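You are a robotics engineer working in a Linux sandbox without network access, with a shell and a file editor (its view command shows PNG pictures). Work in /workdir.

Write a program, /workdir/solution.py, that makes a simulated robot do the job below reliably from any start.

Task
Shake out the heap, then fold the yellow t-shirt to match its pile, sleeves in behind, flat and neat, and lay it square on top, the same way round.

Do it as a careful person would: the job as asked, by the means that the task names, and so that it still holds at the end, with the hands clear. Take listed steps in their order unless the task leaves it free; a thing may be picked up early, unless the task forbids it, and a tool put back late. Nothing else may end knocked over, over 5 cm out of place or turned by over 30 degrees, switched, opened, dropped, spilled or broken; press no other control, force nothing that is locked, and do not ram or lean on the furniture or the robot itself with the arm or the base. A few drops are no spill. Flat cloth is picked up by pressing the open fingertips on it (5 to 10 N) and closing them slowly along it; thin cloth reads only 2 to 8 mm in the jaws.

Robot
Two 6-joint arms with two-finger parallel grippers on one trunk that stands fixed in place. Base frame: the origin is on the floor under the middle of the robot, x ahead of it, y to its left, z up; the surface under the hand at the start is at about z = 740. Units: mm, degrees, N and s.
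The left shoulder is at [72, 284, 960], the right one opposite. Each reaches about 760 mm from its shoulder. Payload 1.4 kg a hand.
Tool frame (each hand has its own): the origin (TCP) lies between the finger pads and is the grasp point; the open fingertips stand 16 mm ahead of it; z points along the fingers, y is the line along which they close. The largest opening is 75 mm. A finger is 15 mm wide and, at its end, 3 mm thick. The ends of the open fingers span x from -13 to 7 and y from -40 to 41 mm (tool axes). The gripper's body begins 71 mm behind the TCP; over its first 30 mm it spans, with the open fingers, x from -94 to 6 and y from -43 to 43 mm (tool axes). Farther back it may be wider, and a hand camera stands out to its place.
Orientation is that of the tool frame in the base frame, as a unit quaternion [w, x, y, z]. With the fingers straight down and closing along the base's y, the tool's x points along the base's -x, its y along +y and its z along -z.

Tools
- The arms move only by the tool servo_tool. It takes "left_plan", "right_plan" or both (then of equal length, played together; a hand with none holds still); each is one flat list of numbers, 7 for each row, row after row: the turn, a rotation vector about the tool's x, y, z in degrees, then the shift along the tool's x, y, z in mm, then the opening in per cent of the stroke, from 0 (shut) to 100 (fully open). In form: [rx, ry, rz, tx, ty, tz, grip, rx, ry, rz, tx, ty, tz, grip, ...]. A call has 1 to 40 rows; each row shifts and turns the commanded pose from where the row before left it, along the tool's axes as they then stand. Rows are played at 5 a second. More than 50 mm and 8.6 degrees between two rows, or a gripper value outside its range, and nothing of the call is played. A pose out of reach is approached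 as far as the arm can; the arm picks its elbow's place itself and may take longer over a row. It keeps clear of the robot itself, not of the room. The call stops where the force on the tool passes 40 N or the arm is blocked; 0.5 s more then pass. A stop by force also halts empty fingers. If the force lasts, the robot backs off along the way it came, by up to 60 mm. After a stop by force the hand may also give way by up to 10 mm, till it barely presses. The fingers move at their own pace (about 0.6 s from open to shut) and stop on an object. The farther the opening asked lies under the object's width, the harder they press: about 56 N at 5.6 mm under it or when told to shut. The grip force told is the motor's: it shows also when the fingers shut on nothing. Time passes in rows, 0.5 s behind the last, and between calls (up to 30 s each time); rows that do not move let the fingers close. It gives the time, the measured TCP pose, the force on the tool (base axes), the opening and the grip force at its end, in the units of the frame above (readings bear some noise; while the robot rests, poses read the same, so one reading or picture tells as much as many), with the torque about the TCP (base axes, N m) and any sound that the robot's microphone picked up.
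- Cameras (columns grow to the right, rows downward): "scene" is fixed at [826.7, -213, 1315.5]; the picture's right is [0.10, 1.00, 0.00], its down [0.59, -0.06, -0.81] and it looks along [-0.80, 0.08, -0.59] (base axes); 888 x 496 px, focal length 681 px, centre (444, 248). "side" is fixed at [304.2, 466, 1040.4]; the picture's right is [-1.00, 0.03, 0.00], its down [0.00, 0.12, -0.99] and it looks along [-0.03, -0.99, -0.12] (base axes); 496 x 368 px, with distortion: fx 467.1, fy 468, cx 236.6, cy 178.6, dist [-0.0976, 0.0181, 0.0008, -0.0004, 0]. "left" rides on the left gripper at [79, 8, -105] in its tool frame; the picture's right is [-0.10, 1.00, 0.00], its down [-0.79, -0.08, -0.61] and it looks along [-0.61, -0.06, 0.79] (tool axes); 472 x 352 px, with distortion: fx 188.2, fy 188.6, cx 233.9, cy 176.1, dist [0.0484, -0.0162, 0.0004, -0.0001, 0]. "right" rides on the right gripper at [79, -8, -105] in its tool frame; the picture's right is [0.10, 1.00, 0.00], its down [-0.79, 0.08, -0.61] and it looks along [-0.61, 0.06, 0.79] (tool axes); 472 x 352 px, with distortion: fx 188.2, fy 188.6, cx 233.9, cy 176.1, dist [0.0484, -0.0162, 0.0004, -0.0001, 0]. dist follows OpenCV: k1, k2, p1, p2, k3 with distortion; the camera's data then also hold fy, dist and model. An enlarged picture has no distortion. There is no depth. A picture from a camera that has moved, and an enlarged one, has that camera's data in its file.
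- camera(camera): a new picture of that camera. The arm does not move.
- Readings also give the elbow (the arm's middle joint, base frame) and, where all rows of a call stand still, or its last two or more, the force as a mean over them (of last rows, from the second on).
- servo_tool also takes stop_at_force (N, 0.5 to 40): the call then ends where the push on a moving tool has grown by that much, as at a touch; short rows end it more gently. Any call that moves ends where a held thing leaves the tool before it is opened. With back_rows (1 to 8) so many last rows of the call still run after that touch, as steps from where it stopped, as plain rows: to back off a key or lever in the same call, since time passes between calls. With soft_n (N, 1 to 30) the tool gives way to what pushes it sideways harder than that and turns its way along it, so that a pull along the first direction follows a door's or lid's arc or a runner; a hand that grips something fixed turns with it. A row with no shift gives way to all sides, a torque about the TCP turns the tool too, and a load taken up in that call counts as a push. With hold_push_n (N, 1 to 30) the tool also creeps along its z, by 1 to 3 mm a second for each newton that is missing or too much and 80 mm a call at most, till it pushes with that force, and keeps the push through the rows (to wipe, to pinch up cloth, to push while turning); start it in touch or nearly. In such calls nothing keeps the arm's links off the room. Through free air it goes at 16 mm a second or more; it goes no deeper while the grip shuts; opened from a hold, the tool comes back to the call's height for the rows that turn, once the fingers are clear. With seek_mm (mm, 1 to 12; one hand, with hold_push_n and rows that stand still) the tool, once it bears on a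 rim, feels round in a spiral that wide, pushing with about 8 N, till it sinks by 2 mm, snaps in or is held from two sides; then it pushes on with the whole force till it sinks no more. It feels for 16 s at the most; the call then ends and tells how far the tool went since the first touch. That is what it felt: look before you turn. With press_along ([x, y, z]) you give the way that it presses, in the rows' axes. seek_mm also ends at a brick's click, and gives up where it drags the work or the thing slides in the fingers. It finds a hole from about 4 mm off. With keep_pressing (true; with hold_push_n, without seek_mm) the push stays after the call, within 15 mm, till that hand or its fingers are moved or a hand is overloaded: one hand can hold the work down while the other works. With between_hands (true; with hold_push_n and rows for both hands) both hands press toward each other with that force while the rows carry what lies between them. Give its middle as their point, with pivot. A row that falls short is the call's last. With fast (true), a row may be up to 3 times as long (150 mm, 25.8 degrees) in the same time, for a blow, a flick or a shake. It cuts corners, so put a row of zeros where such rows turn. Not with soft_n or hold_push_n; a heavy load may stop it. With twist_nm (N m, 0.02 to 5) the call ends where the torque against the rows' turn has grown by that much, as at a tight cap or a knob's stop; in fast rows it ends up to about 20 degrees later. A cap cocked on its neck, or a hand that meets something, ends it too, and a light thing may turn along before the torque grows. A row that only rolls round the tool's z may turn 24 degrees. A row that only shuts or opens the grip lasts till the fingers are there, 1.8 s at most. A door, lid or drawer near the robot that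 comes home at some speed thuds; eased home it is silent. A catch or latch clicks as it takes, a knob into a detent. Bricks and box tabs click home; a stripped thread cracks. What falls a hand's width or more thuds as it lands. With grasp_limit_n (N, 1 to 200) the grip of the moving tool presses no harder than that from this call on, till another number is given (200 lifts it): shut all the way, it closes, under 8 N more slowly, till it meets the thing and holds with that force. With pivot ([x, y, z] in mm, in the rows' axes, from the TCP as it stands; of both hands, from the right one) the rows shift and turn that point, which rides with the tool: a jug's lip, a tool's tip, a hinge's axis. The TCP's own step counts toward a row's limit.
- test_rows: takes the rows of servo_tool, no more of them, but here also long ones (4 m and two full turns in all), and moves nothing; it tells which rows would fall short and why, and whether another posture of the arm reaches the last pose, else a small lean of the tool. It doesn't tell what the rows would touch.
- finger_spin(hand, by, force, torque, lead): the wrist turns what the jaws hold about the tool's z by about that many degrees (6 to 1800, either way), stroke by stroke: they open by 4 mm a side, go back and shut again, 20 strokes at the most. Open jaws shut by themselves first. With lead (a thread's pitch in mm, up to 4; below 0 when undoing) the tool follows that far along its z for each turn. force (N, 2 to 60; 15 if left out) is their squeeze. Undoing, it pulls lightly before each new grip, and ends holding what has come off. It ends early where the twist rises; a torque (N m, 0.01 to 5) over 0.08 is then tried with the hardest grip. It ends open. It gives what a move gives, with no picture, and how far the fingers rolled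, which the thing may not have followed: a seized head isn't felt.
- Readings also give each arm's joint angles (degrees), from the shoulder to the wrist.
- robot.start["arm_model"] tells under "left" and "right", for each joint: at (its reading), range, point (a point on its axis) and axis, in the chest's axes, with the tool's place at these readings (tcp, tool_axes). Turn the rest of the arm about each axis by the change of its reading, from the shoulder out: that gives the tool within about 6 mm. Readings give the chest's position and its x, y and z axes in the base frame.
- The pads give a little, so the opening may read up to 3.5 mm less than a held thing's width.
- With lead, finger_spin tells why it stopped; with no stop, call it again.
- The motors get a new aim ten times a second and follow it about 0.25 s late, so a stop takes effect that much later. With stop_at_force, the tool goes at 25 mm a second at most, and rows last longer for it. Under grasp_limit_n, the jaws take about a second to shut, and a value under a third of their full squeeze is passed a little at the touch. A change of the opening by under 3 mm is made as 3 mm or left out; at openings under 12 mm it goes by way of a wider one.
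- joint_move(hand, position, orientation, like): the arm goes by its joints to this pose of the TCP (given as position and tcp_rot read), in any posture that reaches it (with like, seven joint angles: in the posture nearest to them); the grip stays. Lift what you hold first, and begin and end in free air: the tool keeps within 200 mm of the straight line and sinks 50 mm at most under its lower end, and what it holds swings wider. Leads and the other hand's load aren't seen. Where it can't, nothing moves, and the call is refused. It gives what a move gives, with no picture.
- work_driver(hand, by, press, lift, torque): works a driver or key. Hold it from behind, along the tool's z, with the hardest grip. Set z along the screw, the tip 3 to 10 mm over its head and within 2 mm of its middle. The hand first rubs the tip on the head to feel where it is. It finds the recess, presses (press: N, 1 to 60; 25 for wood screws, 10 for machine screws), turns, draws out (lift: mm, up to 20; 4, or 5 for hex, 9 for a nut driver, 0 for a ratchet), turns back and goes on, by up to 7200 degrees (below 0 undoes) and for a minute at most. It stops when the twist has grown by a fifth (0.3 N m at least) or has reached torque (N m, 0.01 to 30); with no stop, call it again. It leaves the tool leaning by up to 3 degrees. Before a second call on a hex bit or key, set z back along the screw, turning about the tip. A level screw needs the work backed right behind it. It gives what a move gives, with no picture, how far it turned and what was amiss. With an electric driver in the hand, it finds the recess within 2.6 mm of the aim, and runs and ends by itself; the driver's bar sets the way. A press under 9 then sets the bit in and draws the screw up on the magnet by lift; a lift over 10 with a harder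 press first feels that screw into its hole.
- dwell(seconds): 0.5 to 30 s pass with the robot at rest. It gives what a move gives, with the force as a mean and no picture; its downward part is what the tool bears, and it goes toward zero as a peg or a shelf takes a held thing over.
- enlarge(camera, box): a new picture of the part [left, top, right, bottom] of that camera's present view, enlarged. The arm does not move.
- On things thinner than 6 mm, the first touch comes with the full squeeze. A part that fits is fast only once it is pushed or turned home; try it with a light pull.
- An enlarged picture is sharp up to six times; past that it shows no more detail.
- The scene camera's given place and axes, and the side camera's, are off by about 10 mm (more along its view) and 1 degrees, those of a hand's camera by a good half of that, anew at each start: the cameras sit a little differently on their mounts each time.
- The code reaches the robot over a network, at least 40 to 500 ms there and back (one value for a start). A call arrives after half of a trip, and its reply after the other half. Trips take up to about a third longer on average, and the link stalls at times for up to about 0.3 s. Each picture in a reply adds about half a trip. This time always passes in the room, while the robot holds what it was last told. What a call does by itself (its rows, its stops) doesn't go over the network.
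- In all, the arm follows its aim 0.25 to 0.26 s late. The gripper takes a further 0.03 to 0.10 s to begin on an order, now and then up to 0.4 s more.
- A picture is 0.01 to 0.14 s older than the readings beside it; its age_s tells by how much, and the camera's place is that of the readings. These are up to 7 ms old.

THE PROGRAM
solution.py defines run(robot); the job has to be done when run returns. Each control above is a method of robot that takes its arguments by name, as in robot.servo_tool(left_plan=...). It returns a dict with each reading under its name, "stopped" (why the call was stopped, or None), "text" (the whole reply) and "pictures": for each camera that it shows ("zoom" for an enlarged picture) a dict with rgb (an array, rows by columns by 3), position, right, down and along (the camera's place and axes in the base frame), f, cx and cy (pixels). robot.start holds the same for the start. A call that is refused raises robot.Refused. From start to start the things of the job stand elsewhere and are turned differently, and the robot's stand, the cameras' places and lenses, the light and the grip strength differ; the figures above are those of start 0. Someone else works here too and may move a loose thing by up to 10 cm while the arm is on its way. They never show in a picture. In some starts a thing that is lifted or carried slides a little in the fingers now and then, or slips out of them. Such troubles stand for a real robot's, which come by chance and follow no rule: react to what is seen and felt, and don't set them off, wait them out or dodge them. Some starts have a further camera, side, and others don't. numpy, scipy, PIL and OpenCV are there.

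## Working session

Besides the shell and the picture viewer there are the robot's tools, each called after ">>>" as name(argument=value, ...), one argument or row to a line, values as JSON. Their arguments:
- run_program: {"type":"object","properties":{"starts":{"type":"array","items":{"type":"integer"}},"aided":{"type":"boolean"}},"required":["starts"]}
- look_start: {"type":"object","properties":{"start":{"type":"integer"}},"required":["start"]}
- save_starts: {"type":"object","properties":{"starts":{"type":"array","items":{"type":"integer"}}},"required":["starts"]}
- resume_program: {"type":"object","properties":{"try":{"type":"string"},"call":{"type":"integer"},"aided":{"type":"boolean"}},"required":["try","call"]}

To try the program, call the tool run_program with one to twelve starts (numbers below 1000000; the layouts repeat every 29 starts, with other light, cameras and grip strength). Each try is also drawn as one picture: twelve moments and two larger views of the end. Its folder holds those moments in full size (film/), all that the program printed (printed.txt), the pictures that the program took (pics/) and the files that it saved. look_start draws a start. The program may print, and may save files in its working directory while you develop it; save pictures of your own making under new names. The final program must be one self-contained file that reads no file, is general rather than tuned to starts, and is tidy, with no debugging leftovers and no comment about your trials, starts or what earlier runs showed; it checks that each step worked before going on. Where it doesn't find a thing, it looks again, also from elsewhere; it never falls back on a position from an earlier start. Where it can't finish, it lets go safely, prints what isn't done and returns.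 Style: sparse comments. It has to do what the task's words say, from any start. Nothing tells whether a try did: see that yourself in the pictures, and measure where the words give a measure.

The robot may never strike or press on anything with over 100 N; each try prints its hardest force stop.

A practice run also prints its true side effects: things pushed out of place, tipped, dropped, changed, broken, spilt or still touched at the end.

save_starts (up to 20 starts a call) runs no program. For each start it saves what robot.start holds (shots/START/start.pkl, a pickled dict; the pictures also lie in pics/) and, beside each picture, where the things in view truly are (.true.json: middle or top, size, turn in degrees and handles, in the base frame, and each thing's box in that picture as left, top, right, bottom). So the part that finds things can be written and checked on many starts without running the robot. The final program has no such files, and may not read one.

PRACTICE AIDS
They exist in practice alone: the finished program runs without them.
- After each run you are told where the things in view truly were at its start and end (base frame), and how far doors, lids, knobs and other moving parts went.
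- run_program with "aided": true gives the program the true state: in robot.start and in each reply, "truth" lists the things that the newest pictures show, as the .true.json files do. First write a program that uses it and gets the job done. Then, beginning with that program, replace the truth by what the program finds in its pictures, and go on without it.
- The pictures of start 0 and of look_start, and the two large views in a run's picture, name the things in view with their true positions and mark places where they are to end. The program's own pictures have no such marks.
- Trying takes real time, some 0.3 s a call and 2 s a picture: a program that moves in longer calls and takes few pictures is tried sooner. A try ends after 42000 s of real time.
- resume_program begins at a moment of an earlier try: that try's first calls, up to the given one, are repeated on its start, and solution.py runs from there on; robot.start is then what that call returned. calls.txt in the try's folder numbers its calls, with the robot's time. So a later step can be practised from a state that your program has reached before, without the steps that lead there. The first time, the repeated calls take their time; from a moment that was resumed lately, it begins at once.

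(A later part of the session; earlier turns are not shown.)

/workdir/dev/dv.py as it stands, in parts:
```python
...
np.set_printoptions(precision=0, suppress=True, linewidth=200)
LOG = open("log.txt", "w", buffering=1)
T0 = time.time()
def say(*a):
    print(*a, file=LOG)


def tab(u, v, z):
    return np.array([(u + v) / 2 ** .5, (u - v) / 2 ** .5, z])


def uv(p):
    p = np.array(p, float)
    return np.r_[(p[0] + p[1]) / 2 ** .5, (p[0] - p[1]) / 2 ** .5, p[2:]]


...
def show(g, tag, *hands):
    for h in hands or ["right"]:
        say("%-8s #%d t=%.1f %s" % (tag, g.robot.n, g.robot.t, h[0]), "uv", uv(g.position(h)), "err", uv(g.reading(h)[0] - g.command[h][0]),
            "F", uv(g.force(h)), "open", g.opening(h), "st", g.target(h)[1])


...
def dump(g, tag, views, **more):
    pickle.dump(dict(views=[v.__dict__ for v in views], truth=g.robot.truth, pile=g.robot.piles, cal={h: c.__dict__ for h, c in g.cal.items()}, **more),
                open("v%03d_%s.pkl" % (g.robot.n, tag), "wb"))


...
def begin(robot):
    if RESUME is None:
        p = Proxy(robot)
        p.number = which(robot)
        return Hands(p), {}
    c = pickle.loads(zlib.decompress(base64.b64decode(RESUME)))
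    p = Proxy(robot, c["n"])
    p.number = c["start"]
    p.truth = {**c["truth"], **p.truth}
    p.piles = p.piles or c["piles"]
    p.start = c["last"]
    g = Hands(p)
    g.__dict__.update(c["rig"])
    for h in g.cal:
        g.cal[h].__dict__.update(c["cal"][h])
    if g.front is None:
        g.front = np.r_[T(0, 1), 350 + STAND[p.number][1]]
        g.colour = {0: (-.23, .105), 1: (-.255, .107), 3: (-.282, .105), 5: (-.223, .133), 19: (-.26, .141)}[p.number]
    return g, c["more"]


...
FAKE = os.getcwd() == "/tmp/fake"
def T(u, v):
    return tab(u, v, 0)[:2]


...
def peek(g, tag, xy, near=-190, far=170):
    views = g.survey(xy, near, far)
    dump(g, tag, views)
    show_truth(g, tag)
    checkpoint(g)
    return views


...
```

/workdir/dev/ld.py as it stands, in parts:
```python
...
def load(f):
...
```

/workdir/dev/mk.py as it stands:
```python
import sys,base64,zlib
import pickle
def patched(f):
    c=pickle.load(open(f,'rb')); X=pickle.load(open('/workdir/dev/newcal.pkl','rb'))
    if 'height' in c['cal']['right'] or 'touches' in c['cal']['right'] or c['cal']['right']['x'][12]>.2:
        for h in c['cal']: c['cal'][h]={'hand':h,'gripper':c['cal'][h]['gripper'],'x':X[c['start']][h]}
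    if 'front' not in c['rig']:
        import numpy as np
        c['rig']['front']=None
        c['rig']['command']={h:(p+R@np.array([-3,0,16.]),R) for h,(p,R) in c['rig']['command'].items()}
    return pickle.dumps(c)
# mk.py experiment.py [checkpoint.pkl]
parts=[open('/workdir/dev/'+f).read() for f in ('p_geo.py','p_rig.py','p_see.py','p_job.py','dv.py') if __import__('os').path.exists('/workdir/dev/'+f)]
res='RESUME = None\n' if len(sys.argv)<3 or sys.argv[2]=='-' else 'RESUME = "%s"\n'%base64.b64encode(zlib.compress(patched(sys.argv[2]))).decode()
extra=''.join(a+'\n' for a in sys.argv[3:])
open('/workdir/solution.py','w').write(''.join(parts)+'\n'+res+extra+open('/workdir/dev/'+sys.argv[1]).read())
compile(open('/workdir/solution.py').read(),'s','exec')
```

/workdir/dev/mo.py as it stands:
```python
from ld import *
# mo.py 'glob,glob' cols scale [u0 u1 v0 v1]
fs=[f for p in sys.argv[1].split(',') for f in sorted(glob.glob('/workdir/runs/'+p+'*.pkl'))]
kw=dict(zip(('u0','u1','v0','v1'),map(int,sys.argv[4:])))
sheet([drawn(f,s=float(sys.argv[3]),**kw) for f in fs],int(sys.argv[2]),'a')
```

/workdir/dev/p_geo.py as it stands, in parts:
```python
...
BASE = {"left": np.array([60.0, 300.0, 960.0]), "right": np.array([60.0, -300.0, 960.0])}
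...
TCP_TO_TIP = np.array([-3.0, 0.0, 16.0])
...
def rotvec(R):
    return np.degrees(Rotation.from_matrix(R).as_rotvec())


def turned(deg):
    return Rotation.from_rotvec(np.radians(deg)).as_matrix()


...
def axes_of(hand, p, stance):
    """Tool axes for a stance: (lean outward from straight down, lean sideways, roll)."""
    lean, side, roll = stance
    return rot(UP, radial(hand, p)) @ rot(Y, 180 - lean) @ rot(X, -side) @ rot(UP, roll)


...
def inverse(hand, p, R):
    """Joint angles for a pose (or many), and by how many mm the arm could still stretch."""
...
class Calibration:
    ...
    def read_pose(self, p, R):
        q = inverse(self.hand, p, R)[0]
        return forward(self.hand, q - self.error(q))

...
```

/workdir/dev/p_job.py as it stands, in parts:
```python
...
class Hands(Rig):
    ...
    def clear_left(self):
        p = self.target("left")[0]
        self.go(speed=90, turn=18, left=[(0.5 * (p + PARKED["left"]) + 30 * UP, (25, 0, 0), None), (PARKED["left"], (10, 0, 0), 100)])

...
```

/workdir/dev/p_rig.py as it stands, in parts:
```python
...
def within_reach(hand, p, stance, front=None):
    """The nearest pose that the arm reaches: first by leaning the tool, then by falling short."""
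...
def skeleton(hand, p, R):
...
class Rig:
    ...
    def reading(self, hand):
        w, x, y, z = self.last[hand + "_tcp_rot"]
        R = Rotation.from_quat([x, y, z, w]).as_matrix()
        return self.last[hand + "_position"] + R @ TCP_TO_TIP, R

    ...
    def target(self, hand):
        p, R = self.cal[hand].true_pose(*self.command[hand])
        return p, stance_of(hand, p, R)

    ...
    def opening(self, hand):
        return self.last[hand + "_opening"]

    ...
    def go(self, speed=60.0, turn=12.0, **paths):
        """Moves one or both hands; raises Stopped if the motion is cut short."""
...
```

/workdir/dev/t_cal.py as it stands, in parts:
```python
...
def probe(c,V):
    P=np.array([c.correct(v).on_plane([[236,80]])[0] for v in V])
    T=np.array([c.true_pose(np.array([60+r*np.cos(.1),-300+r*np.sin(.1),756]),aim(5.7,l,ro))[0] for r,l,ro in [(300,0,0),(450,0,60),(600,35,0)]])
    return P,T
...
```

View /workdir/runs/021_start0/film.png

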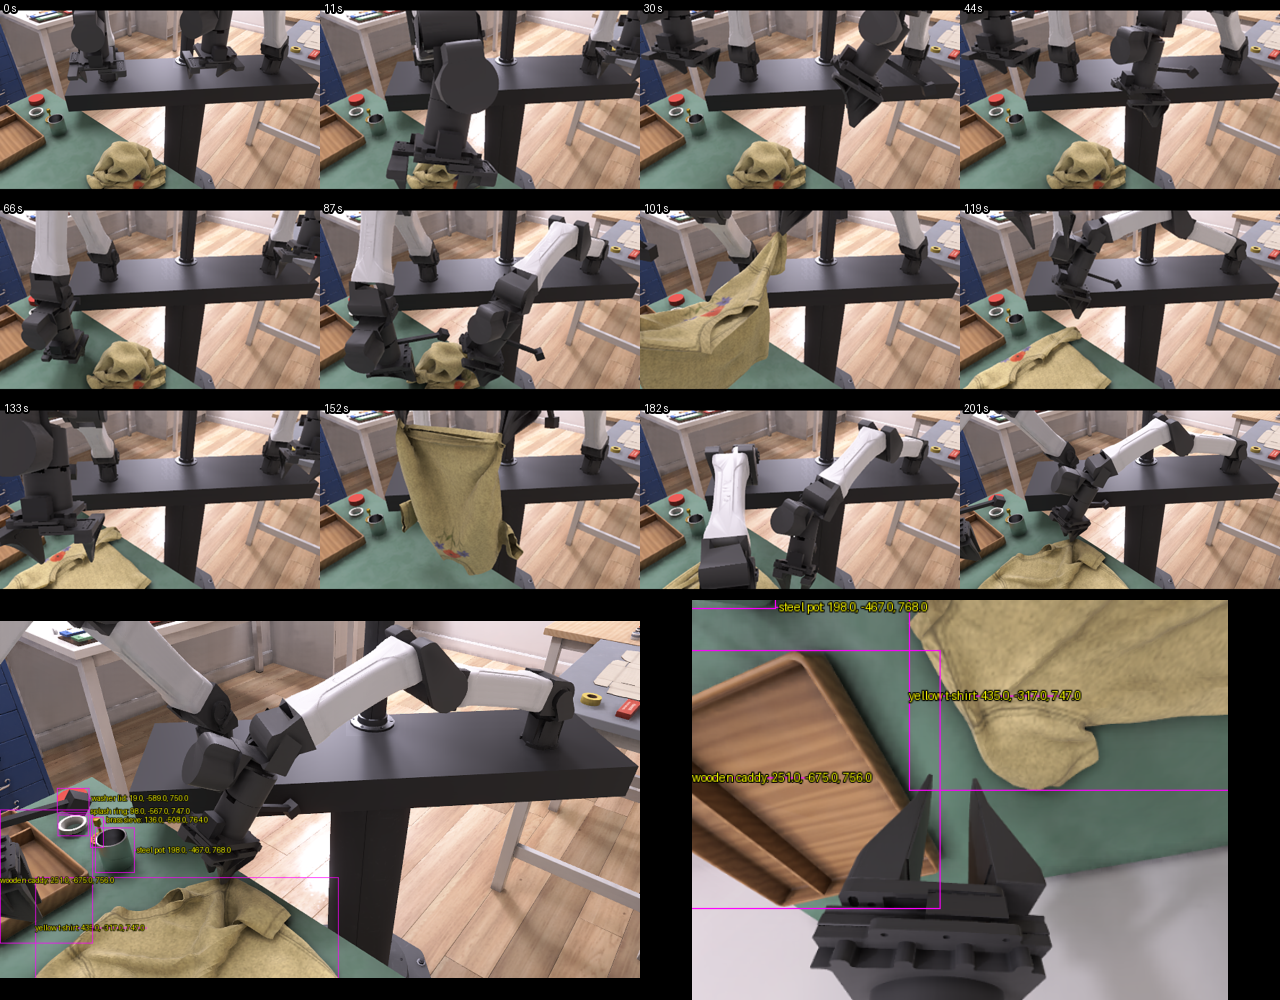

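```bash
cd /workdir/dev && python3 - <<'E'
s=open('dv.py').read()
s=s.replace("""    for h in g.cal:
        g.cal[h].__dict__.update(c["cal"][h])
""","""    for h in g.cal:
        g.cal[h].__dict__.update(c["cal"][h])
    if LATER and not FAKE:
        p.n, g.last = LATER, robot.start
        g.command = {h: g.reading(h) for h in BASE}
        g.grip = {h: 0.0 if g.opening(h) < 12 else min(100.0, g.opening(h) / 0.75) for h in BASE}
""")
s=s.replace('LOG = open(','LATER = 0\nLOG = open(')
open('dv.py','w').write(s)
E
cat > e22.py <<'E'


def run(robot):
    g, _ = begin(robot)
    show(g, "now", *BASE)
    p = g.target("left")[0]
    g.go(left=[(p + np.r_[T(40, -25), 50], None, None)])
    g.clear_left()
    peek(g, "laid", T(110, 580))
E
python3 mk.py e22.py ../runs/021_start0/c133.pkl LATER=142
cat > t_gap.py <<'E'
from ld import *
for pl in ((-30,403,756),(-42,400,756),(-52,397,775),(-60,395,827)):
    P={'left':(tab(*pl),(33,0,-27)),'right':(tab(pl[0]-55,pl[1]+222,pl[2]),(0,0,32))}
    poses={h:(lambda p,s:(p,axes_of(h,p,s)))(*within_reach(h,*P[h])) for h in P}
    L,R=(skeleton(h,*poses[h]) for h in BASE)
    D=np.linalg.norm(L[:,None]-R,axis=2); i,j=np.unravel_index(D.argmin(),D.shape)
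    print('gap',D.min().round(),i%9,j%9,uv(L[i]),uv(R[j]), inverse('left',*poses['left'])[0]); print(np.array([uv(x) for x in L[:9]]).round().tolist())
E
python3 t_gap.py; cat t_guard.py | head -40
```

```text
gap 180.0 0 0 [ -5.  293.5 829.3] [-169.7  254.6  890. ] [-69.6  79.2  28.8  39.   -1.  -25.4]
[[255.0, -170.0, 890.0], [246.0, -152.0, 960.0], [138.0, 84.0, 1010.0], [34.0, 313.0, 991.0], [17.0, 350.0, 929.0], [-1.0, 387.0, 865.0], [-19.0, 378.0, 793.0], [-1.0, 387.0, 865.0], [253.0, -167.0, 900.0]]
gap 172.0 0 0 [-14.  289.3 826.4] [-169.7  254.6  890. ] [-70.6  77.   33.9  34.6  -1.1 -25.5]
[[255.0, -170.0, 890.0], [246.0, -152.0, 960.0], [135.0, 80.0, 1019.0], [26.0, 306.0, 988.0], [8.0, 344.0, 927.0], [-12.0, 382.0, 864.0], [-30.0, 374.0, 792.0], [-12.0, 382.0, 864.0], [253.0, -167.0, 900.0]]
gap 157.0 0 0 [-22.3 286.7 845.4] [-169.7  254.6  890. ] [-71.5  77.3  29.   39.3  -1.1 -25.5]
[[255.0, -170.0, 890.0], [246.0, -152.0, 960.0], [131.0, 79.0, 1018.0], [18.0, 304.0, 1007.0], [-1.0, 342.0, 946.0], [-21.0, 380.0, 883.0], [-40.0, 371.0, 811.0], [-21.0, 380.0, 883.0], [253.0, -167.0, 900.0]]
gap 145.0 0 8 [-27.2 282.  891.5] [-169.4  257.4  900. ] [-72.2  69.6  34.   38.9  -1.1 -25.5]
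[[255.0, -170.0, 890.0], [245.0, -152.0, 960.0], [132.0, 68.0, 1052.0], [17.0, 292.0, 1053.0], [-4.0, 332.0, 994.0], [-26.0, 373.0, 933.0], [-47.0, 368.0, 862.0], [-26.0, 373.0, 933.0], [253.0, -167.0, 900.0]]
from ld import *
import re
res=[r for s in (0,3) for r in pickle.load(open('../runs/012_start%d/guard.pkl'%s,'rb'))]
def links(hand,p,R):
    q=inverse(hand,p,R)[0]
    M=rot(UP,q[0]); pts=[BASE[hand]-[0,0,70],BASE[hand]+M@[20.,0,0]]
    for a,l in zip(q[1:4],([0,0,UPPER],[-60.,0,245.],[0,0,74.])):
        M=M@rot(Y,a); pts.append(pts[-1]+M@l)
    pts+= [p+R@[-44,0,-90],p,p+R@[-44,0,-90],p+R@[79,0,-105]]
    pts=np.array(pts)
    return np.array([a+(b-a)*t for a,b in zip(pts,pts[1:]) for t in np.linspace(0,1,8)])
names=['base','upper','fore','wrist','body','fing','fing','cam']
def gap(L,R):
    D=np.linalg.norm(links('left',*L[:2])[:,None]-links('right',*R[:2])[None],axis=2)
    i,j=np.unravel_index(D.argmin(),D.shape); return D.min(),names[i//8],names[j//8]
park={h:(PARKED[h],axes_of(h,PARKED[h],(10,0,0))) for h in BASE}
ok=[];bad=[]
for poses,text in res:
    m=re.findall(r'(left|right) hand would fall short: [^(]*\(row (\d+): the arm would meet the other',text)
    if not m:
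        ok.append((min(gap(l,r)[0] for l,r in zip(poses['left'][-6:],poses['right'][-6:])),min(gap(l,park['right'])[0] for l in poses['left'][-6:])))
    else:
        for h,n in m:
            n=int(n)-1
            bad.append((h,n,gap(poses['left'][n],poses['right'][n]),gap(poses['left'][n],park['right']) if h=='left' else gap(park['left'],poses['right'][n])))
print(len(ok),np.sort(np.array(ok),0)[:15].T)
for b in bad[:40]: print(b[0],b[1],round(b[2][0]),b[2][1:],'| vs parked',round(b[3][0]),b[3][1:])
print(len(bad))
```

>>> resume_program(
  try="021_start0",
  call=142,
  aided=true,
)

```text
start 0: the program ran to its end; ended at 210 s after 9 calls; force stops 0; side effects: none; picture: runs/022_start0/film.png
truly, at the start (base frame, mm): yellow t-shirt middle [401.0, -243.0, 773.0], its own corners (two of the hem, then the upper outer ends) [[326.0, -189.0, 750.0], [365.0, -263.0, 741.0], [410.0, -346.0, 745.0], [432.0, -153.0, 741.0]], the middle of its top edge [488.0, -274.0, 745.0], 21% lying open; steel pot middle [198.0, -467.0, 768.0], turned 135.0 degrees; brass sieve middle [136.0, -508.0, 764.0], turned 135.0 degrees; splash ring middle [98.0, -567.0, 747.0], turned 135.0 degrees; washer lid middle [19.0, -589.0, 750.0], turned 135.0 degrees; wooden caddy middle [251.0, -675.0, 756.0], turned -135.0 degrees
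truly, at the end (base frame, mm): yellow t-shirt middle [435.0, -317.0, 747.0], its own corners (two of the hem, then the upper outer ends) [[490.0, -135.0, 742.0], [655.0, -319.0, 742.0], [470.0, -504.0, 743.0], [335.0, -195.0, 745.0]], the middle of its top edge [312.0, -385.0, 745.0], 81% lying open; door middle [475.0, 546.0, 999.0], turned to 0.0 degrees (shut 0.0, open 100.0); folded yellow t-shirt middle [786.0, -120.0, 770.0], turned -136.0 degrees; folded yellow t-shirt middle [785.0, -112.0, 750.0], turned -138.0 degrees
truly, parts that move: door turns from 0 (shut) to 100 (open) degrees: 0 at the start, 0 to 0 on the way, 0 at the end
```

```bash
cd /workdir/dev && cat ../runs/022_start0/log.txt; python3 mo.py '021_start0/v,022_start0/v' 2 1.0 -200 450 280 860
```

```text
now      #142 t=201.1 l uv [-46. 392. 757.] err [0. 0. 0.] F [ 0. -0. -0.] open 26.7 st [ 33.   0. -27.]
now      #142 t=201.1 r uv [-121.  618.  822.] err [0. 0. 0.] F [-1.  0. -1.] open 27.3 st [-1.  0. 32.]
== laid #151 t=210 top 777.0 open 0.81
```

View /workdir/v/a.jpg

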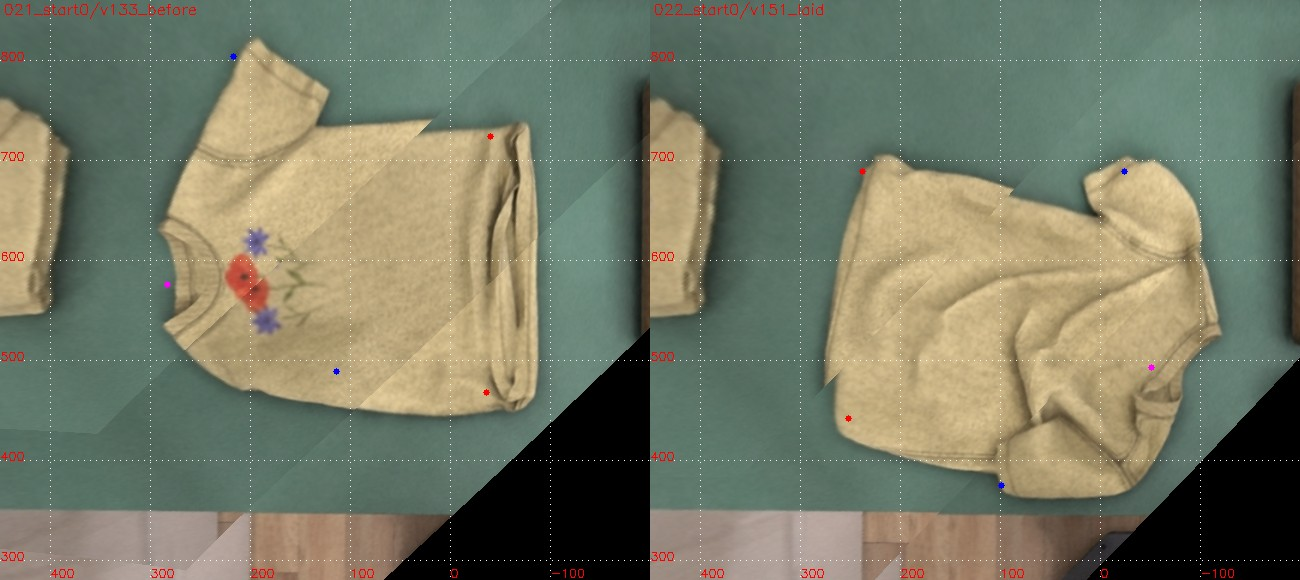

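```bash
cd /workdir/dev && ls ../runs/015_start0 ../runs/016_start0 | grep -v film; python3 mo.py '015_start0/v16,016_start0/v' 3 1.2 -150 400 300 860; cat e16.py | head -60
```

```text
../runs/015_start0:
c140.pkl
c152.pkl
c163.pkl
calls.txt
log.txt
pics
printed.txt
solution.py
v140_sleeve.pkl
v152_hem.pkl
v163_hem2.pkl

../runs/016_start0:
c173.pkl
c185.pkl
calls.txt
log.txt
pics
printed.txt
solution.py
v173_half.pkl
v185_twist.pkl


def slide(g, a, head, b, turn, height=18, force=4.0):
    """Presses the open fingertips on a (closing along head) and moves them to b, turning."""
    R = rot(UP, head - 90) @ rot(Y, 180)
    st = stance_of("right", a, R)
    if abs(st[2] - turn / 2) > 90:
        R = R @ rot(UP, 180)
    pose = lambda xy, k, h: (at(xy, h + TIP), stance_of("right", xy, rot(UP, turn * k) @ R), 100)
    g.go(right=[pose(a, 0, 100), pose(a, 0, height + 12)])
    h = height
    for k in range(6):
        g.go(speed=16, right=[pose(a, 0, h)])
        show(g, "press %d" % h)
        if g.position("right")[2] - g.target("right")[0][2] > 9:
            break
        h -= 7
    g.go(speed=20, turn=7, right=[pose(a + (b - a) * k, k, h) for k in (0.25, 0.5, 0.75, 1)])
    show(g, "slid")
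    g.go(right=[pose(b, 1, 100)])


def run(robot):
    g, _ = begin(robot)
    fold_over(g, T(238, 585), T(1, 0), T(72, 585), T(-1, 0), opening=35, rise=0.7, end=28, tilt=35)
    c, d, w, l = box_of(peek(g, "half", T(-20, 570)), T(-20, 570), T(-1, 0))
    b = T(120, 560)
    slide(g, c, heading(d), b, wrap(radial("right", b) - 80 - heading(d)), height=20)
    box_of(peek(g, "twist", b), b, T(0, 1))
```

View /workdir/v/a.jpg

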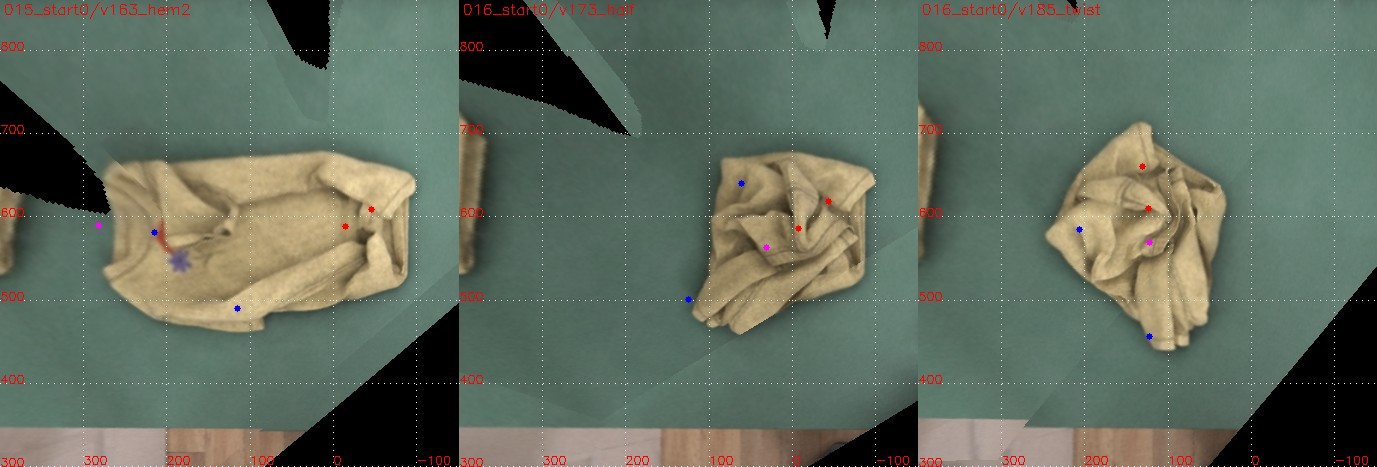

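```bash
cd /workdir/dev; ls ../runs/010_start0 ../runs/010_start1 | grep pkl; python3 mo.py '010_start0/v0[45],010_start1/v04,010_start3/v04' 3 0.7 -30 270 330 610
```

```text
c059.pkl
c077.pkl
c089.pkl
v043_cal.pkl
v077_hung.pkl
v089_laid.pkl
c043.pkl
c055.pkl
c067.pkl
v043_cal.pkl
v055_hung.pkl
v067_laid.pkl
```

View /workdir/v/a.jpg

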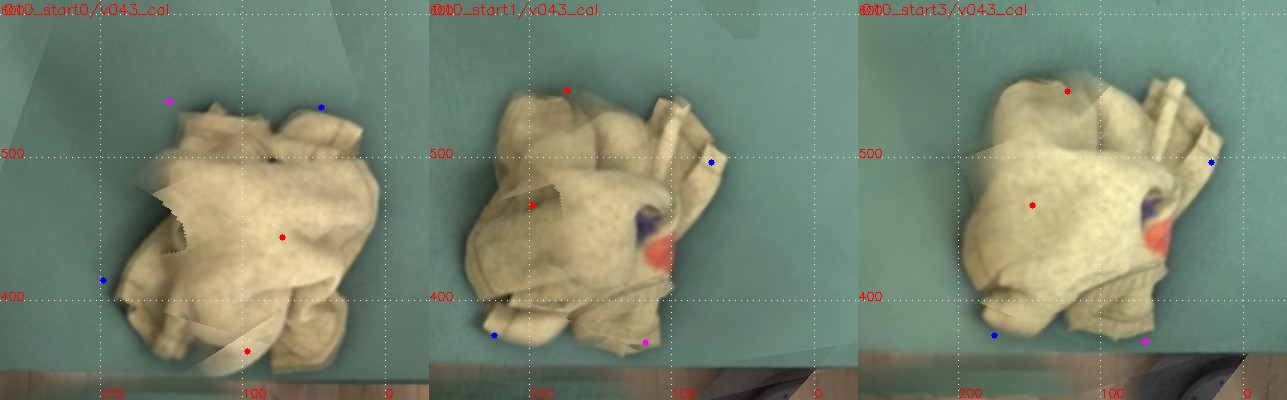

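```bash
cd /workdir/dev && cat > t.py <<'E'
from ld import *
import json
STAND = {s: (0, 0) for s in range(29)}
for ss, d in [((6, 16, 26, 27), (0, 50)), ((1, 8, 28), (50, 0)), ((2, 10), (-50, 50)), ((5,), (-50, 100)), ((19, 21), (-100, 50))]:
    for s in ss: STAND[s] = d
P=pickle.load(open('piles.pkl','rb'))
for s in range(29):
    t=None
    for f in glob.glob('/workdir/shots/%d/pics/*.true.json'%s):
        for x in json.load(open(f))['things']:
            if x['name']=='yellow t-shirt': t=x
    if t is None: print(s,'none'); continue
    print(s,STAND[s],[ (uv(c)[:2]-STAND[s]).round().astype(int).tolist() for c in t['own_corners']+[t['neck']]], P.get(s) if isinstance(P,dict) else '')
E
python3 t.py | cut -c1-220
```

```text
0 (0, 0) [[97, 364], [72, 444], [45, 535], [197, 414], [151, 539]] {'name': 'folded yellow t-shirt', 'centre': [786.0, -120.0, 770.0], 'size': [180.0, 199.0, 20.0], 'yaw': -136.0, 'tilt': 0, 'foot_top_z': [760.0, 781.0]}
1 (50, 0) [[123, 547], [147, 466], [174, 375], [22, 496], [69, 371]] {'name': 'folded yellow t-shirt', 'centre': [780.0, -96.0, 770.0], 'size': [180.0, 199.0, 20.0], 'yaw': -141.0, 'tilt': 0, 'foot_top_z': [760.0, 781.0]
2 (-50, 50) [[123, 546], [148, 466], [174, 376], [22, 497], [68, 371]] {'name': 'folded yellow t-shirt', 'centre': [705.0, -173.0, 770.0], 'size': [180.0, 199.0, 20.0], 'yaw': -140.0, 'tilt': 0, 'foot_top_z': [760.0, 781
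3 (0, 0) [[123, 546], [148, 466], [175, 375], [23, 496], [69, 371]] {'name': 'folded yellow t-shirt', 'centre': [746.0, -26.0, 770.0], 'size': [180.0, 199.0, 20.0], 'yaw': -132.0, 'tilt': 0, 'foot_top_z': [760.0, 781.0]}
4 (0, 0) [[123, 546], [148, 466], [175, 375], [23, 496], [69, 371]] {'name': 'folded yellow t-shirt', 'centre': [756.0, -78.0, 770.0], 'size': [180.0, 199.0, 20.0], 'yaw': -102.0, 'tilt': 0, 'foot_top_z': [760.0, 781.0]}
5 (-50, 100) [[124, 546], [148, 466], [174, 375], [22, 496], [68, 371]] {'name': 'folded yellow t-shirt', 'centre': [749.0, -105.0, 770.0], 'size': [180.0, 199.0, 20.0], 'yaw': -134.0, 'tilt': 0, 'foot_top_z': [760.0, 78
6 (0, 50) [[97, 364], [72, 444], [45, 534], [198, 414], [152, 539]] {'name': 'folded yellow t-shirt', 'centre': [765.0, -179.0, 770.0], 'size': [180.0, 199.0, 20.0], 'yaw': -149.0, 'tilt': 0, 'foot_top_z': [760.0, 781.0]
7 (0, 0) [[97, 364], [72, 444], [45, 535], [197, 414], [151, 539]] {'name': 'folded yellow t-shirt', 'centre': [784.0, -112.0, 770.0], 'size': [180.0, 199.0, 20.0], 'yaw': -161.0, 'tilt': 0, 'foot_top_z': [760.0, 781.0]}
8 (50, 0) [[123, 547], [147, 466], [174, 375], [22, 496], [69, 371]] {'name': 'folded yellow t-shirt', 'centre': [735.0, -16.0, 770.0], 'size': [180.0, 199.0, 20.0], 'yaw': -123.0, 'tilt': 0, 'foot_top_z': [760.0, 781.0]
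9 (0, 0) [[97, 364], [72, 444], [45, 535], [197, 414], [151, 539]] {'name': 'folded yellow t-shirt', 'centre': [788.0, -116.0, 770.0], 'size': [180.0, 199.0, 20.0], 'yaw': -164.0, 'tilt': 0, 'foot_top_z': [760.0, 781.0]}
10 (-50, 50) [[97, 364], [73, 444], [46, 534], [198, 413], [151, 539]] {'name': 'folded yellow t-shirt', 'centre': [698.0, -141.0, 770.0], 'size': [180.0, 199.0, 20.0], 'yaw': -126.0, 'tilt': 0, 'foot_top_z': [760.0, 781
11 (0, 0) [[97, 364], [72, 444], [45, 535], [197, 414], [151, 539]] None
12 (0, 0) [[123, 546], [148, 466], [175, 375], [23, 496], [69, 371]] {'name': 'folded yellow t-shirt', 'centre': [681.0, -39.0, 770.0], 'size': [180.0, 199.0, 20.0], 'yaw': -133.0, 'tilt': 0, 'foot_top_z': [760.0, 781.0]
13 (0, 0) [[123, 546], [148, 466], [175, 375], [23, 496], [69, 371]] {'name': 'folded yellow t-shirt', 'centre': [763.0, -132.0, 770.0], 'size': [180.0, 199.0, 20.0], 'yaw': -144.0, 'tilt': 0, 'foot_top_z': [760.0, 781.0
14 (0, 0) [[97, 364], [72, 444], [45, 535], [197, 414], [151, 539]] None
15 (0, 0) [[97, 364], [72, 444], [45, 535], [197, 414], [151, 539]] None
16 (0, 50) [[97, 364], [72, 444], [45, 534], [198, 414], [152, 539]] None
17 (0, 0) [[123, 546], [148, 466], [175, 375], [23, 496], [69, 371]] None
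18 (0, 0) [[97, 364], [72, 444], [45, 535], [197, 414], [151, 539]] None
19 (-100, 50) [[96, 364], [72, 444], [46, 535], [198, 414], [152, 539]] {'name': 'folded yellow t-shirt', 'centre': [759.0, -226.0, 770.0], 'size': [180.0, 199.0, 20.0], 'yaw': -118.0, 'tilt': 0, 'foot_top_z': [760.0, 78
20 (0, 0) [[123, 546], [148, 466], [175, 375], [23, 496], [69, 371]] None
21 (-100, 50) [[96, 364], [72, 444], [46, 535], [198, 414], [152, 539]] {'name': 'folded yellow t-shirt', 'centre': [705.0, -227.0, 770.0], 'size': [180.0, 199.0, 20.0], 'yaw': -137.0, 'tilt': 0, 'foot_top_z': [760.0, 78
22 (0, 0) [[97, 364], [72, 444], [45, 535], [197, 414], [151, 539]] None
23 (0, 0) [[97, 364], [72, 444], [45, 535], [197, 414], [151, 539]] None
24 (0, 0) [[123, 546], [148, 466], [175, 375], [23, 496], [69, 371]] None
25 (0, 0) [[97, 364], [72, 444], [45, 535], [197, 414], [151, 539]] None
26 (0, 50) [[97, 364], [72, 444], [45, 534], [198, 414], [152, 539]] None
27 (0, 50) [[97, 364], [72, 444], [45, 534], [198, 414], [152, 539]] {'name': 'folded yellow t-shirt', 'centre': [722.0, -93.0, 770.0], 'size': [180.0, 199.0, 20.0], 'yaw': -117.0, 'tilt': 0, 'foot_top_z': [760.0, 781.0]
28 (50, 0) [[123, 547], [147, 466], [174, 375], [22, 496], [69, 371]] {'name': 'folded yellow t-shirt', 'centre': [708.0, -19.0, 770.0], 'size': [180.0, 199.0, 20.0], 'yaw': -138.0, 'tilt': 0, 'foot_top_z': [760.0, 781.0
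```

```bash
cd /workdir/dev && cat > e23.py <<'E'


def probe_rows(g, h, poses):
    rows, (p, R) = [], g.command[h]
    for q, S in poses:
        q, S = g.cal[h].read_pose(q, S)
        spin = rotvec(R.T @ S)
        rows += [*spin, *(R.T @ (q - p) + TCP_TO_TIP - turned(spin) @ TCP_TO_TIP), 100]
        p, R = q, S
    return rows


def run(robot):
    g, _ = begin(robot)
    out = []
    for v in (370, 410, 450):
        for z in (750, 830):
            for roll in (-100, -60, -20, 20, 60, 100):
                for side in (-25, 0, 25):
                    L, Rr = [], []
                    for u in (60, 20, 0, -15, -30, -45, -60, -75, -90, -105, -120, -135, -150):
                        try:
                            p, s = within_reach("left", tab(u, v, z), (0, side, roll), g.front)
                        except Failed:
                            break
                        if np.linalg.norm(p - tab(u, v, z)) > 1:
                            break
                        L.append((p, axes_of("left", p, s)))
                        q, t = within_reach("right", tab(u - 40, v + 260, z), (0, 0, 30), g.front)
                        Rr.append((q, axes_of("right", q, t)))
                    if not L or FAKE:
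                        continue
                    try:
                        r = robot.test_rows(left_plan=probe_rows(g, "left", L), right_plan=probe_rows(g, "right", Rr))
                    except robot.Refused as e:
                        say("refused", e)
                        continue
                    out.append(dict(v=v, z=z, roll=roll, side=side, L=L, R=Rr, text=r["text"]))
    pickle.dump(out, open("probe.pkl", "wb"))
    pickle.dump(g.cal["left"].x, open("calx.pkl", "wb"))
E
python3 mk.py e23.py ../runs/022_start0/c151.pkl && python3 fake.py 0
```

```text
start 0 time 209.7
```

>>> resume_program(
  try="022_start0",
  call=151,
  aided=true,
)

```text
start 0: the program ran to its end; ended at 227 s after 108 calls; force stops 0; side effects: none; picture: runs/023_start0/film.png
truly, at the start (base frame, mm): yellow t-shirt middle [401.0, -243.0, 773.0], its own corners (two of the hem, then the upper outer ends) [[326.0, -189.0, 750.0], [365.0, -263.0, 741.0], [410.0, -346.0, 745.0], [432.0, -153.0, 741.0]], the middle of its top edge [488.0, -274.0, 745.0], 21% lying open; steel pot middle [198.0, -467.0, 768.0], turned 135.0 degrees; brass sieve middle [136.0, -508.0, 764.0], turned 135.0 degrees; splash ring middle [98.0, -567.0, 747.0], turned 135.0 degrees; washer lid middle [19.0, -589.0, 750.0], turned 135.0 degrees; wooden caddy middle [251.0, -675.0, 756.0], turned -135.0 degrees
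truly, at the end (base frame, mm): yellow t-shirt middle [435.0, -317.0, 747.0], its own corners (two of the hem, then the upper outer ends) [[490.0, -135.0, 742.0], [655.0, -319.0, 742.0], [470.0, -504.0, 743.0], [335.0, -195.0, 745.0]], the middle of its top edge [312.0, -385.0, 745.0], 81% lying open; folded yellow t-shirt middle [786.0, -120.0, 770.0], turned -136.0 degrees; folded yellow t-shirt middle [785.0, -112.0, 750.0], turned -138.0 degrees
```

```bash
cd /workdir/dev && cat > t.py <<'E'
from ld import *
import re
O=pickle.load(open('../runs/023_start0/probe.pkl','rb'))
print(O[0]['text'][:600])
tb={}
for o in O:
    m=re.search(r'left hand would fall short: [^(]*\(row (\d+): ([^;]*);',o['text'])
    n=int(m.group(1))-1 if m else len(o['L'])
    why='-' if not m else 'B' if 'body' in m.group(2) else 'A' if 'other' in m.group(2) else '?'
    o['n'],o['why']=n,why
    last=round(uv(o['L'][n-1][0])[0]) if n else 99
    tb.setdefault((o['v'],o['z']),[]).append('%4d%s'%(last,why))
print('rolls -100 -60 -20 20 60 100 x sides -25 0 25')
for k,r in tb.items(): print(k,' '.join(r))
pickle.dump(O,open('probe.pkl','wb'))
E
python3 t.py
```

```text
every row is in reach
rolls -100 -60 -20 20 60 100 x sides -25 0 25
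(370, 750) -135-  -75B   60B  -60B    0B   99B  -90B  -45B   60B  -75B  -30B  -15A  -30B   20B   60B  -60B    0B   60B
(370, 830) -120B  -45A  -15A -150- -120A  -30B -120B  -90B  -15A  -90B  -75B   60A -105B  -75A   60A -120A  -60A   60A
(410, 750)  -75- -105B   60B -105B  -15B   60B -135B  -75B    0B -105-  -75B  -30A  -60B  -15B    0B  -90B  -30B   20B
(410, 830) -150-  -60A  -45A -135B -120B  -45B -150- -120B  -30A -135B -120B   20A -135B -105A   60A -120B  -75B   60A
(450, 750)   20-  -60B    0B  -60-  -45B    0B  -30- -120B  -75B  -30-  -90-  -45B -105B  -60B    0B -120B  -75B   20-
(450, 830) -120- -105A -120A -135- -135B  -45B -150- -120B  -30B -150- -135B  -15A -150- -120B   60A -135B  -75B   60A
```

```bash
cd /workdir/dev && cat > t.py <<'E'
from ld import *
O=pickle.load(open('probe.pkl','rb'))
ok=[];bad=[];badA=[]
def pts(p,R):
    S=skeleton('left',p,R).reshape(8,-1,3)
    return S
for o in O:
    for k,(p,R) in enumerate(o['L'][:o['n']+1]):
        e=(pts(p,R),o,k)
        if k<o['n']: ok.append(e)
        elif o['why']=='B': bad.append(e)
        elif o['why']=='A': badA.append(e)
print(len(ok),len(bad),len(badA))
def boxd(P,x1,z0,z1,y0):
    d=np.stack([np.maximum(P[...,0]-x1,0),np.maximum(y0-P[...,1],0),np.maximum(np.maximum(z0-P[...,2],P[...,2]-z1),0)],-1)
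    return np.linalg.norm(d,axis=-1)
names=['base','upper','fore','wrist','body0','fing','fing2','cam']
for e in bad:
    d=boxd(e[0],130,820,890,-400).min(0)[2:]
    o=e[1]
    print(o['v'],o['z'],o['roll'],o['side'],e[2],d.round().astype(int),'cam',e[0][-1,7].round(),'wrist',e[0][-1,3].round(), 'q',inverse('left',*o['L'][e[2]])[0].round()) if bad.index(e)%2==0 else None if False else None
E
sed -i 's/^for e in bad:/for i,e in enumerate(bad):/; s/bad.index(e)%2==0/i%2==0/' t.py
cat >> t.py <<'E'
D=np.array([boxd(e[0],130,820,890,-400).min(0)[2:] for e in ok]); print('ok min',np.sort(D,0)[:6].round())
E
python3 t.py | cut -c1-170
```

```text
754 67 24
370 750 -100 0 8 [113  93  92  67  67   4] cam [ 134. -299.  865.] wrist [ 220. -238.  914.] q [-73.  80.  29.  47.  -2. -96.]
370 750 -60 -25 7 [117 159 146  96  96  60] cam [ 190. -214.  836.] wrist [ 297. -216.  882.] q [-65.  82.  34.  31. -31. -50.]
370 750 -60 25 0 [140 126 126 152 152  64] cam [ 194. -212.  827.] wrist [ 250. -210.  929.] q [-70.  75.  35.  56.  26. -65.]
370 750 -20 0 6 [120  96  93  87  87  43] cam [ 173. -205.  828.] wrist [ 218. -245.  927.] q [-74.  79.  30.  41.  -1. -19.]
370 750 20 -25 8 [117 116  93  87  87  93] cam [ 243. -208.  797.] wrist [ 245. -239.  909.] q [-71.  79.  34.  32. -29.  26.]
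370 750 60 -25 5 [124 131 104 104 104 104] cam [ 305. -205.  817.] wrist [ 257. -224.  922.] q [-69.  79.  30.  48. -27.  65.]
370 750 60 25 1 [77 28 28 68 68 68] cam [ 240. -173.  856.] wrist [ 157. -245.  894.] q [-80.  79.  34.  46.  29.  48.]
370 750 100 0 3 [119  72  67  71  71  71] cam [ 297. -231.  869.] wrist [ 194. -229.  923.] q [-76.  75.  36.  52.   1.  96.]
370 830 -100 -25 11 [133 139 107  48  48  51] cam [ 152. -276.  936.] wrist [ 262. -236.  935.] q [-69.  77.  33.  33. -32. -90.]
370 830 -20 -25 11 [136 133  91  49  49  49] cam [ 179. -229.  868.] wrist [ 240. -251.  965.] q [-72.  76.  30.  30. -31. -13.]
370 830 20 -25 9 [147 141  92  72  72  91] cam [ 234. -217.  872.] wrist [ 234. -243.  985.] q [-72.  73.  29.  40. -29.  26.]
370 830 60 -25 10 [155 121  64  57  57  64] cam [ 258. -254.  883.] wrist [ 204. -247.  986.] q [-75.  71.  33.  41. -28.  64.]
410 750 -100 25 1 [120 112 112 148 148  71] cam [ 201. -296.  833.] wrist [ 239. -225.  918.] q [ -71.   79.   29.   52.   26. -104.]
410 750 -60 0 4 [123 149 149 132 132  63] cam [ 193. -244.  838.] wrist [ 277. -226.  916.] q [-68.  80.  30.  38.  -2. -57.]
410 750 -20 -25 12 [ 71 100  99  83  83  86] cam [ 194. -262.  755.] wrist [ 250. -258.  857.] q [-71.  88.  33.  -2. -33. -15.]
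410 750 -20 25 3 [ 96  66  66 108 108  54] cam [ 178. -226.  797.] wrist [ 194. -253.  909.] q [-76.  78.  35.  32.  29. -26.]
410 750 60 -25 7 [109 126 105 105 105 105] cam [ 310. -243.  803.] wrist [ 255. -241.  906.] q [-70.  82.  29.  34. -28.  64.]
410 750 60 25 3 [53 19 20 65 65 65] cam [ 238. -204.  833.] wrist [ 150. -264.  880.] q [-81.  83.  32.  31.  32.  50.]
410 750 100 0 5 [100  65  65  73  73  73] cam [ 299. -261.  862.] wrist [ 193. -249.  909.] q [-76.  81.  29.  43.   2.  96.]
410 830 -60 -25 12 [107 136 119  64  64  37] cam [ 167. -268.  867.] wrist [ 270. -256.  920.] q [-69.  83.  29.  10. -34. -54.]
410 830 -60 25 6 [147 107  97  89  89   3] cam [ 133. -286.  883.] wrist [ 178. -255.  986.] q [-78.  73.  29.  43.  28. -64.]
410 830 20 -25 12 [128 116  79  68  68  79] cam [ 232. -271.  839.] wrist [ 226. -264.  956.] q [-74.  76.  34.  15. -30.  24.]
410 830 60 -25 12 [132 103  59  58  58  59] cam [ 264. -293.  863.] wrist [ 206. -263.  959.] q [-75.  74.  35.  21. -28.  63.]
410 830 100 0 8 [147  91  47  47  47  47] cam [ 267. -281.  935.] wrist [ 160. -258.  976.] q [-80.  73.  31.  42.   2.  97.]
450 750 -100 25 3 [105  99 100 144 144  67] cam [ 197. -329.  826.] wrist [ 230. -242.  896.] q [ -73.   80.   34.   33.   27. -104.]
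450 750 -60 25 3 [101  98  99 145 145  62] cam [ 189. -290.  798.] wrist [ 229. -251.  900.] q [-73.  81.  32.  28.  28. -64.]
450 750 -20 25 8 [34 25 29 76 76 55] cam [ 157. -291.  759.] wrist [ 159. -282.  876.] q [-80.  87.  30.   8.  30. -24.]
450 750 60 -25 10 [76 98 96 96 96 96] cam [ 306. -293.  776.] wrist [ 244. -259.  869.] q [-72.  87.  30.   8. -29.  63.]
450 750 60 25 3 [35 31 38 88 88 88] cam [ 258. -219.  810.] wrist [ 168. -272.  861.] q [-79.  87.  31.  15.  33.  52.]
450 750 100 0 8 [57 47 50 64 64 64] cam [ 289. -293.  845.] wrist [ 180. -267.  877.] q [-78.  84.  32.  20.   3.  97.]
450 830 -60 25 6 [135 103 103 114 114  28] cam [ 158. -311.  870.] wrist [ 197. -264.  969.] q [-76.  75.  29.  30.  28. -63.]
450 830 -20 25 5 [133  98  98 113 113  54] cam [ 184. -266.  851.] wrist [ 190. -268.  968.] q [-77.  75.  31.  25.  30. -25.]
450 830 60 0 11 [98 62 43 43 43 43] cam [ 246. -288.  872.] wrist [ 157. -283.  947.] q [-81.  78.  32.  13.   3.  58.]
450 830 100 0 8 [126  84  65  65  65  65] cam [ 289. -293.  925.] wrist [ 180. -267.  957.] q [-78.  77.  29.  31.   3.  97.]
ok min [[37. 26. 26. 38. 38.  3.]
 [43. 29. 29. 39. 39.  6.]
 [45. 30. 31. 48. 48.  6.]
 [51. 30. 36. 49. 49.  6.]
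 [54. 35. 38. 49. 49. 12.]
 [57. 38. 39. 51. 51. 13.]]
```

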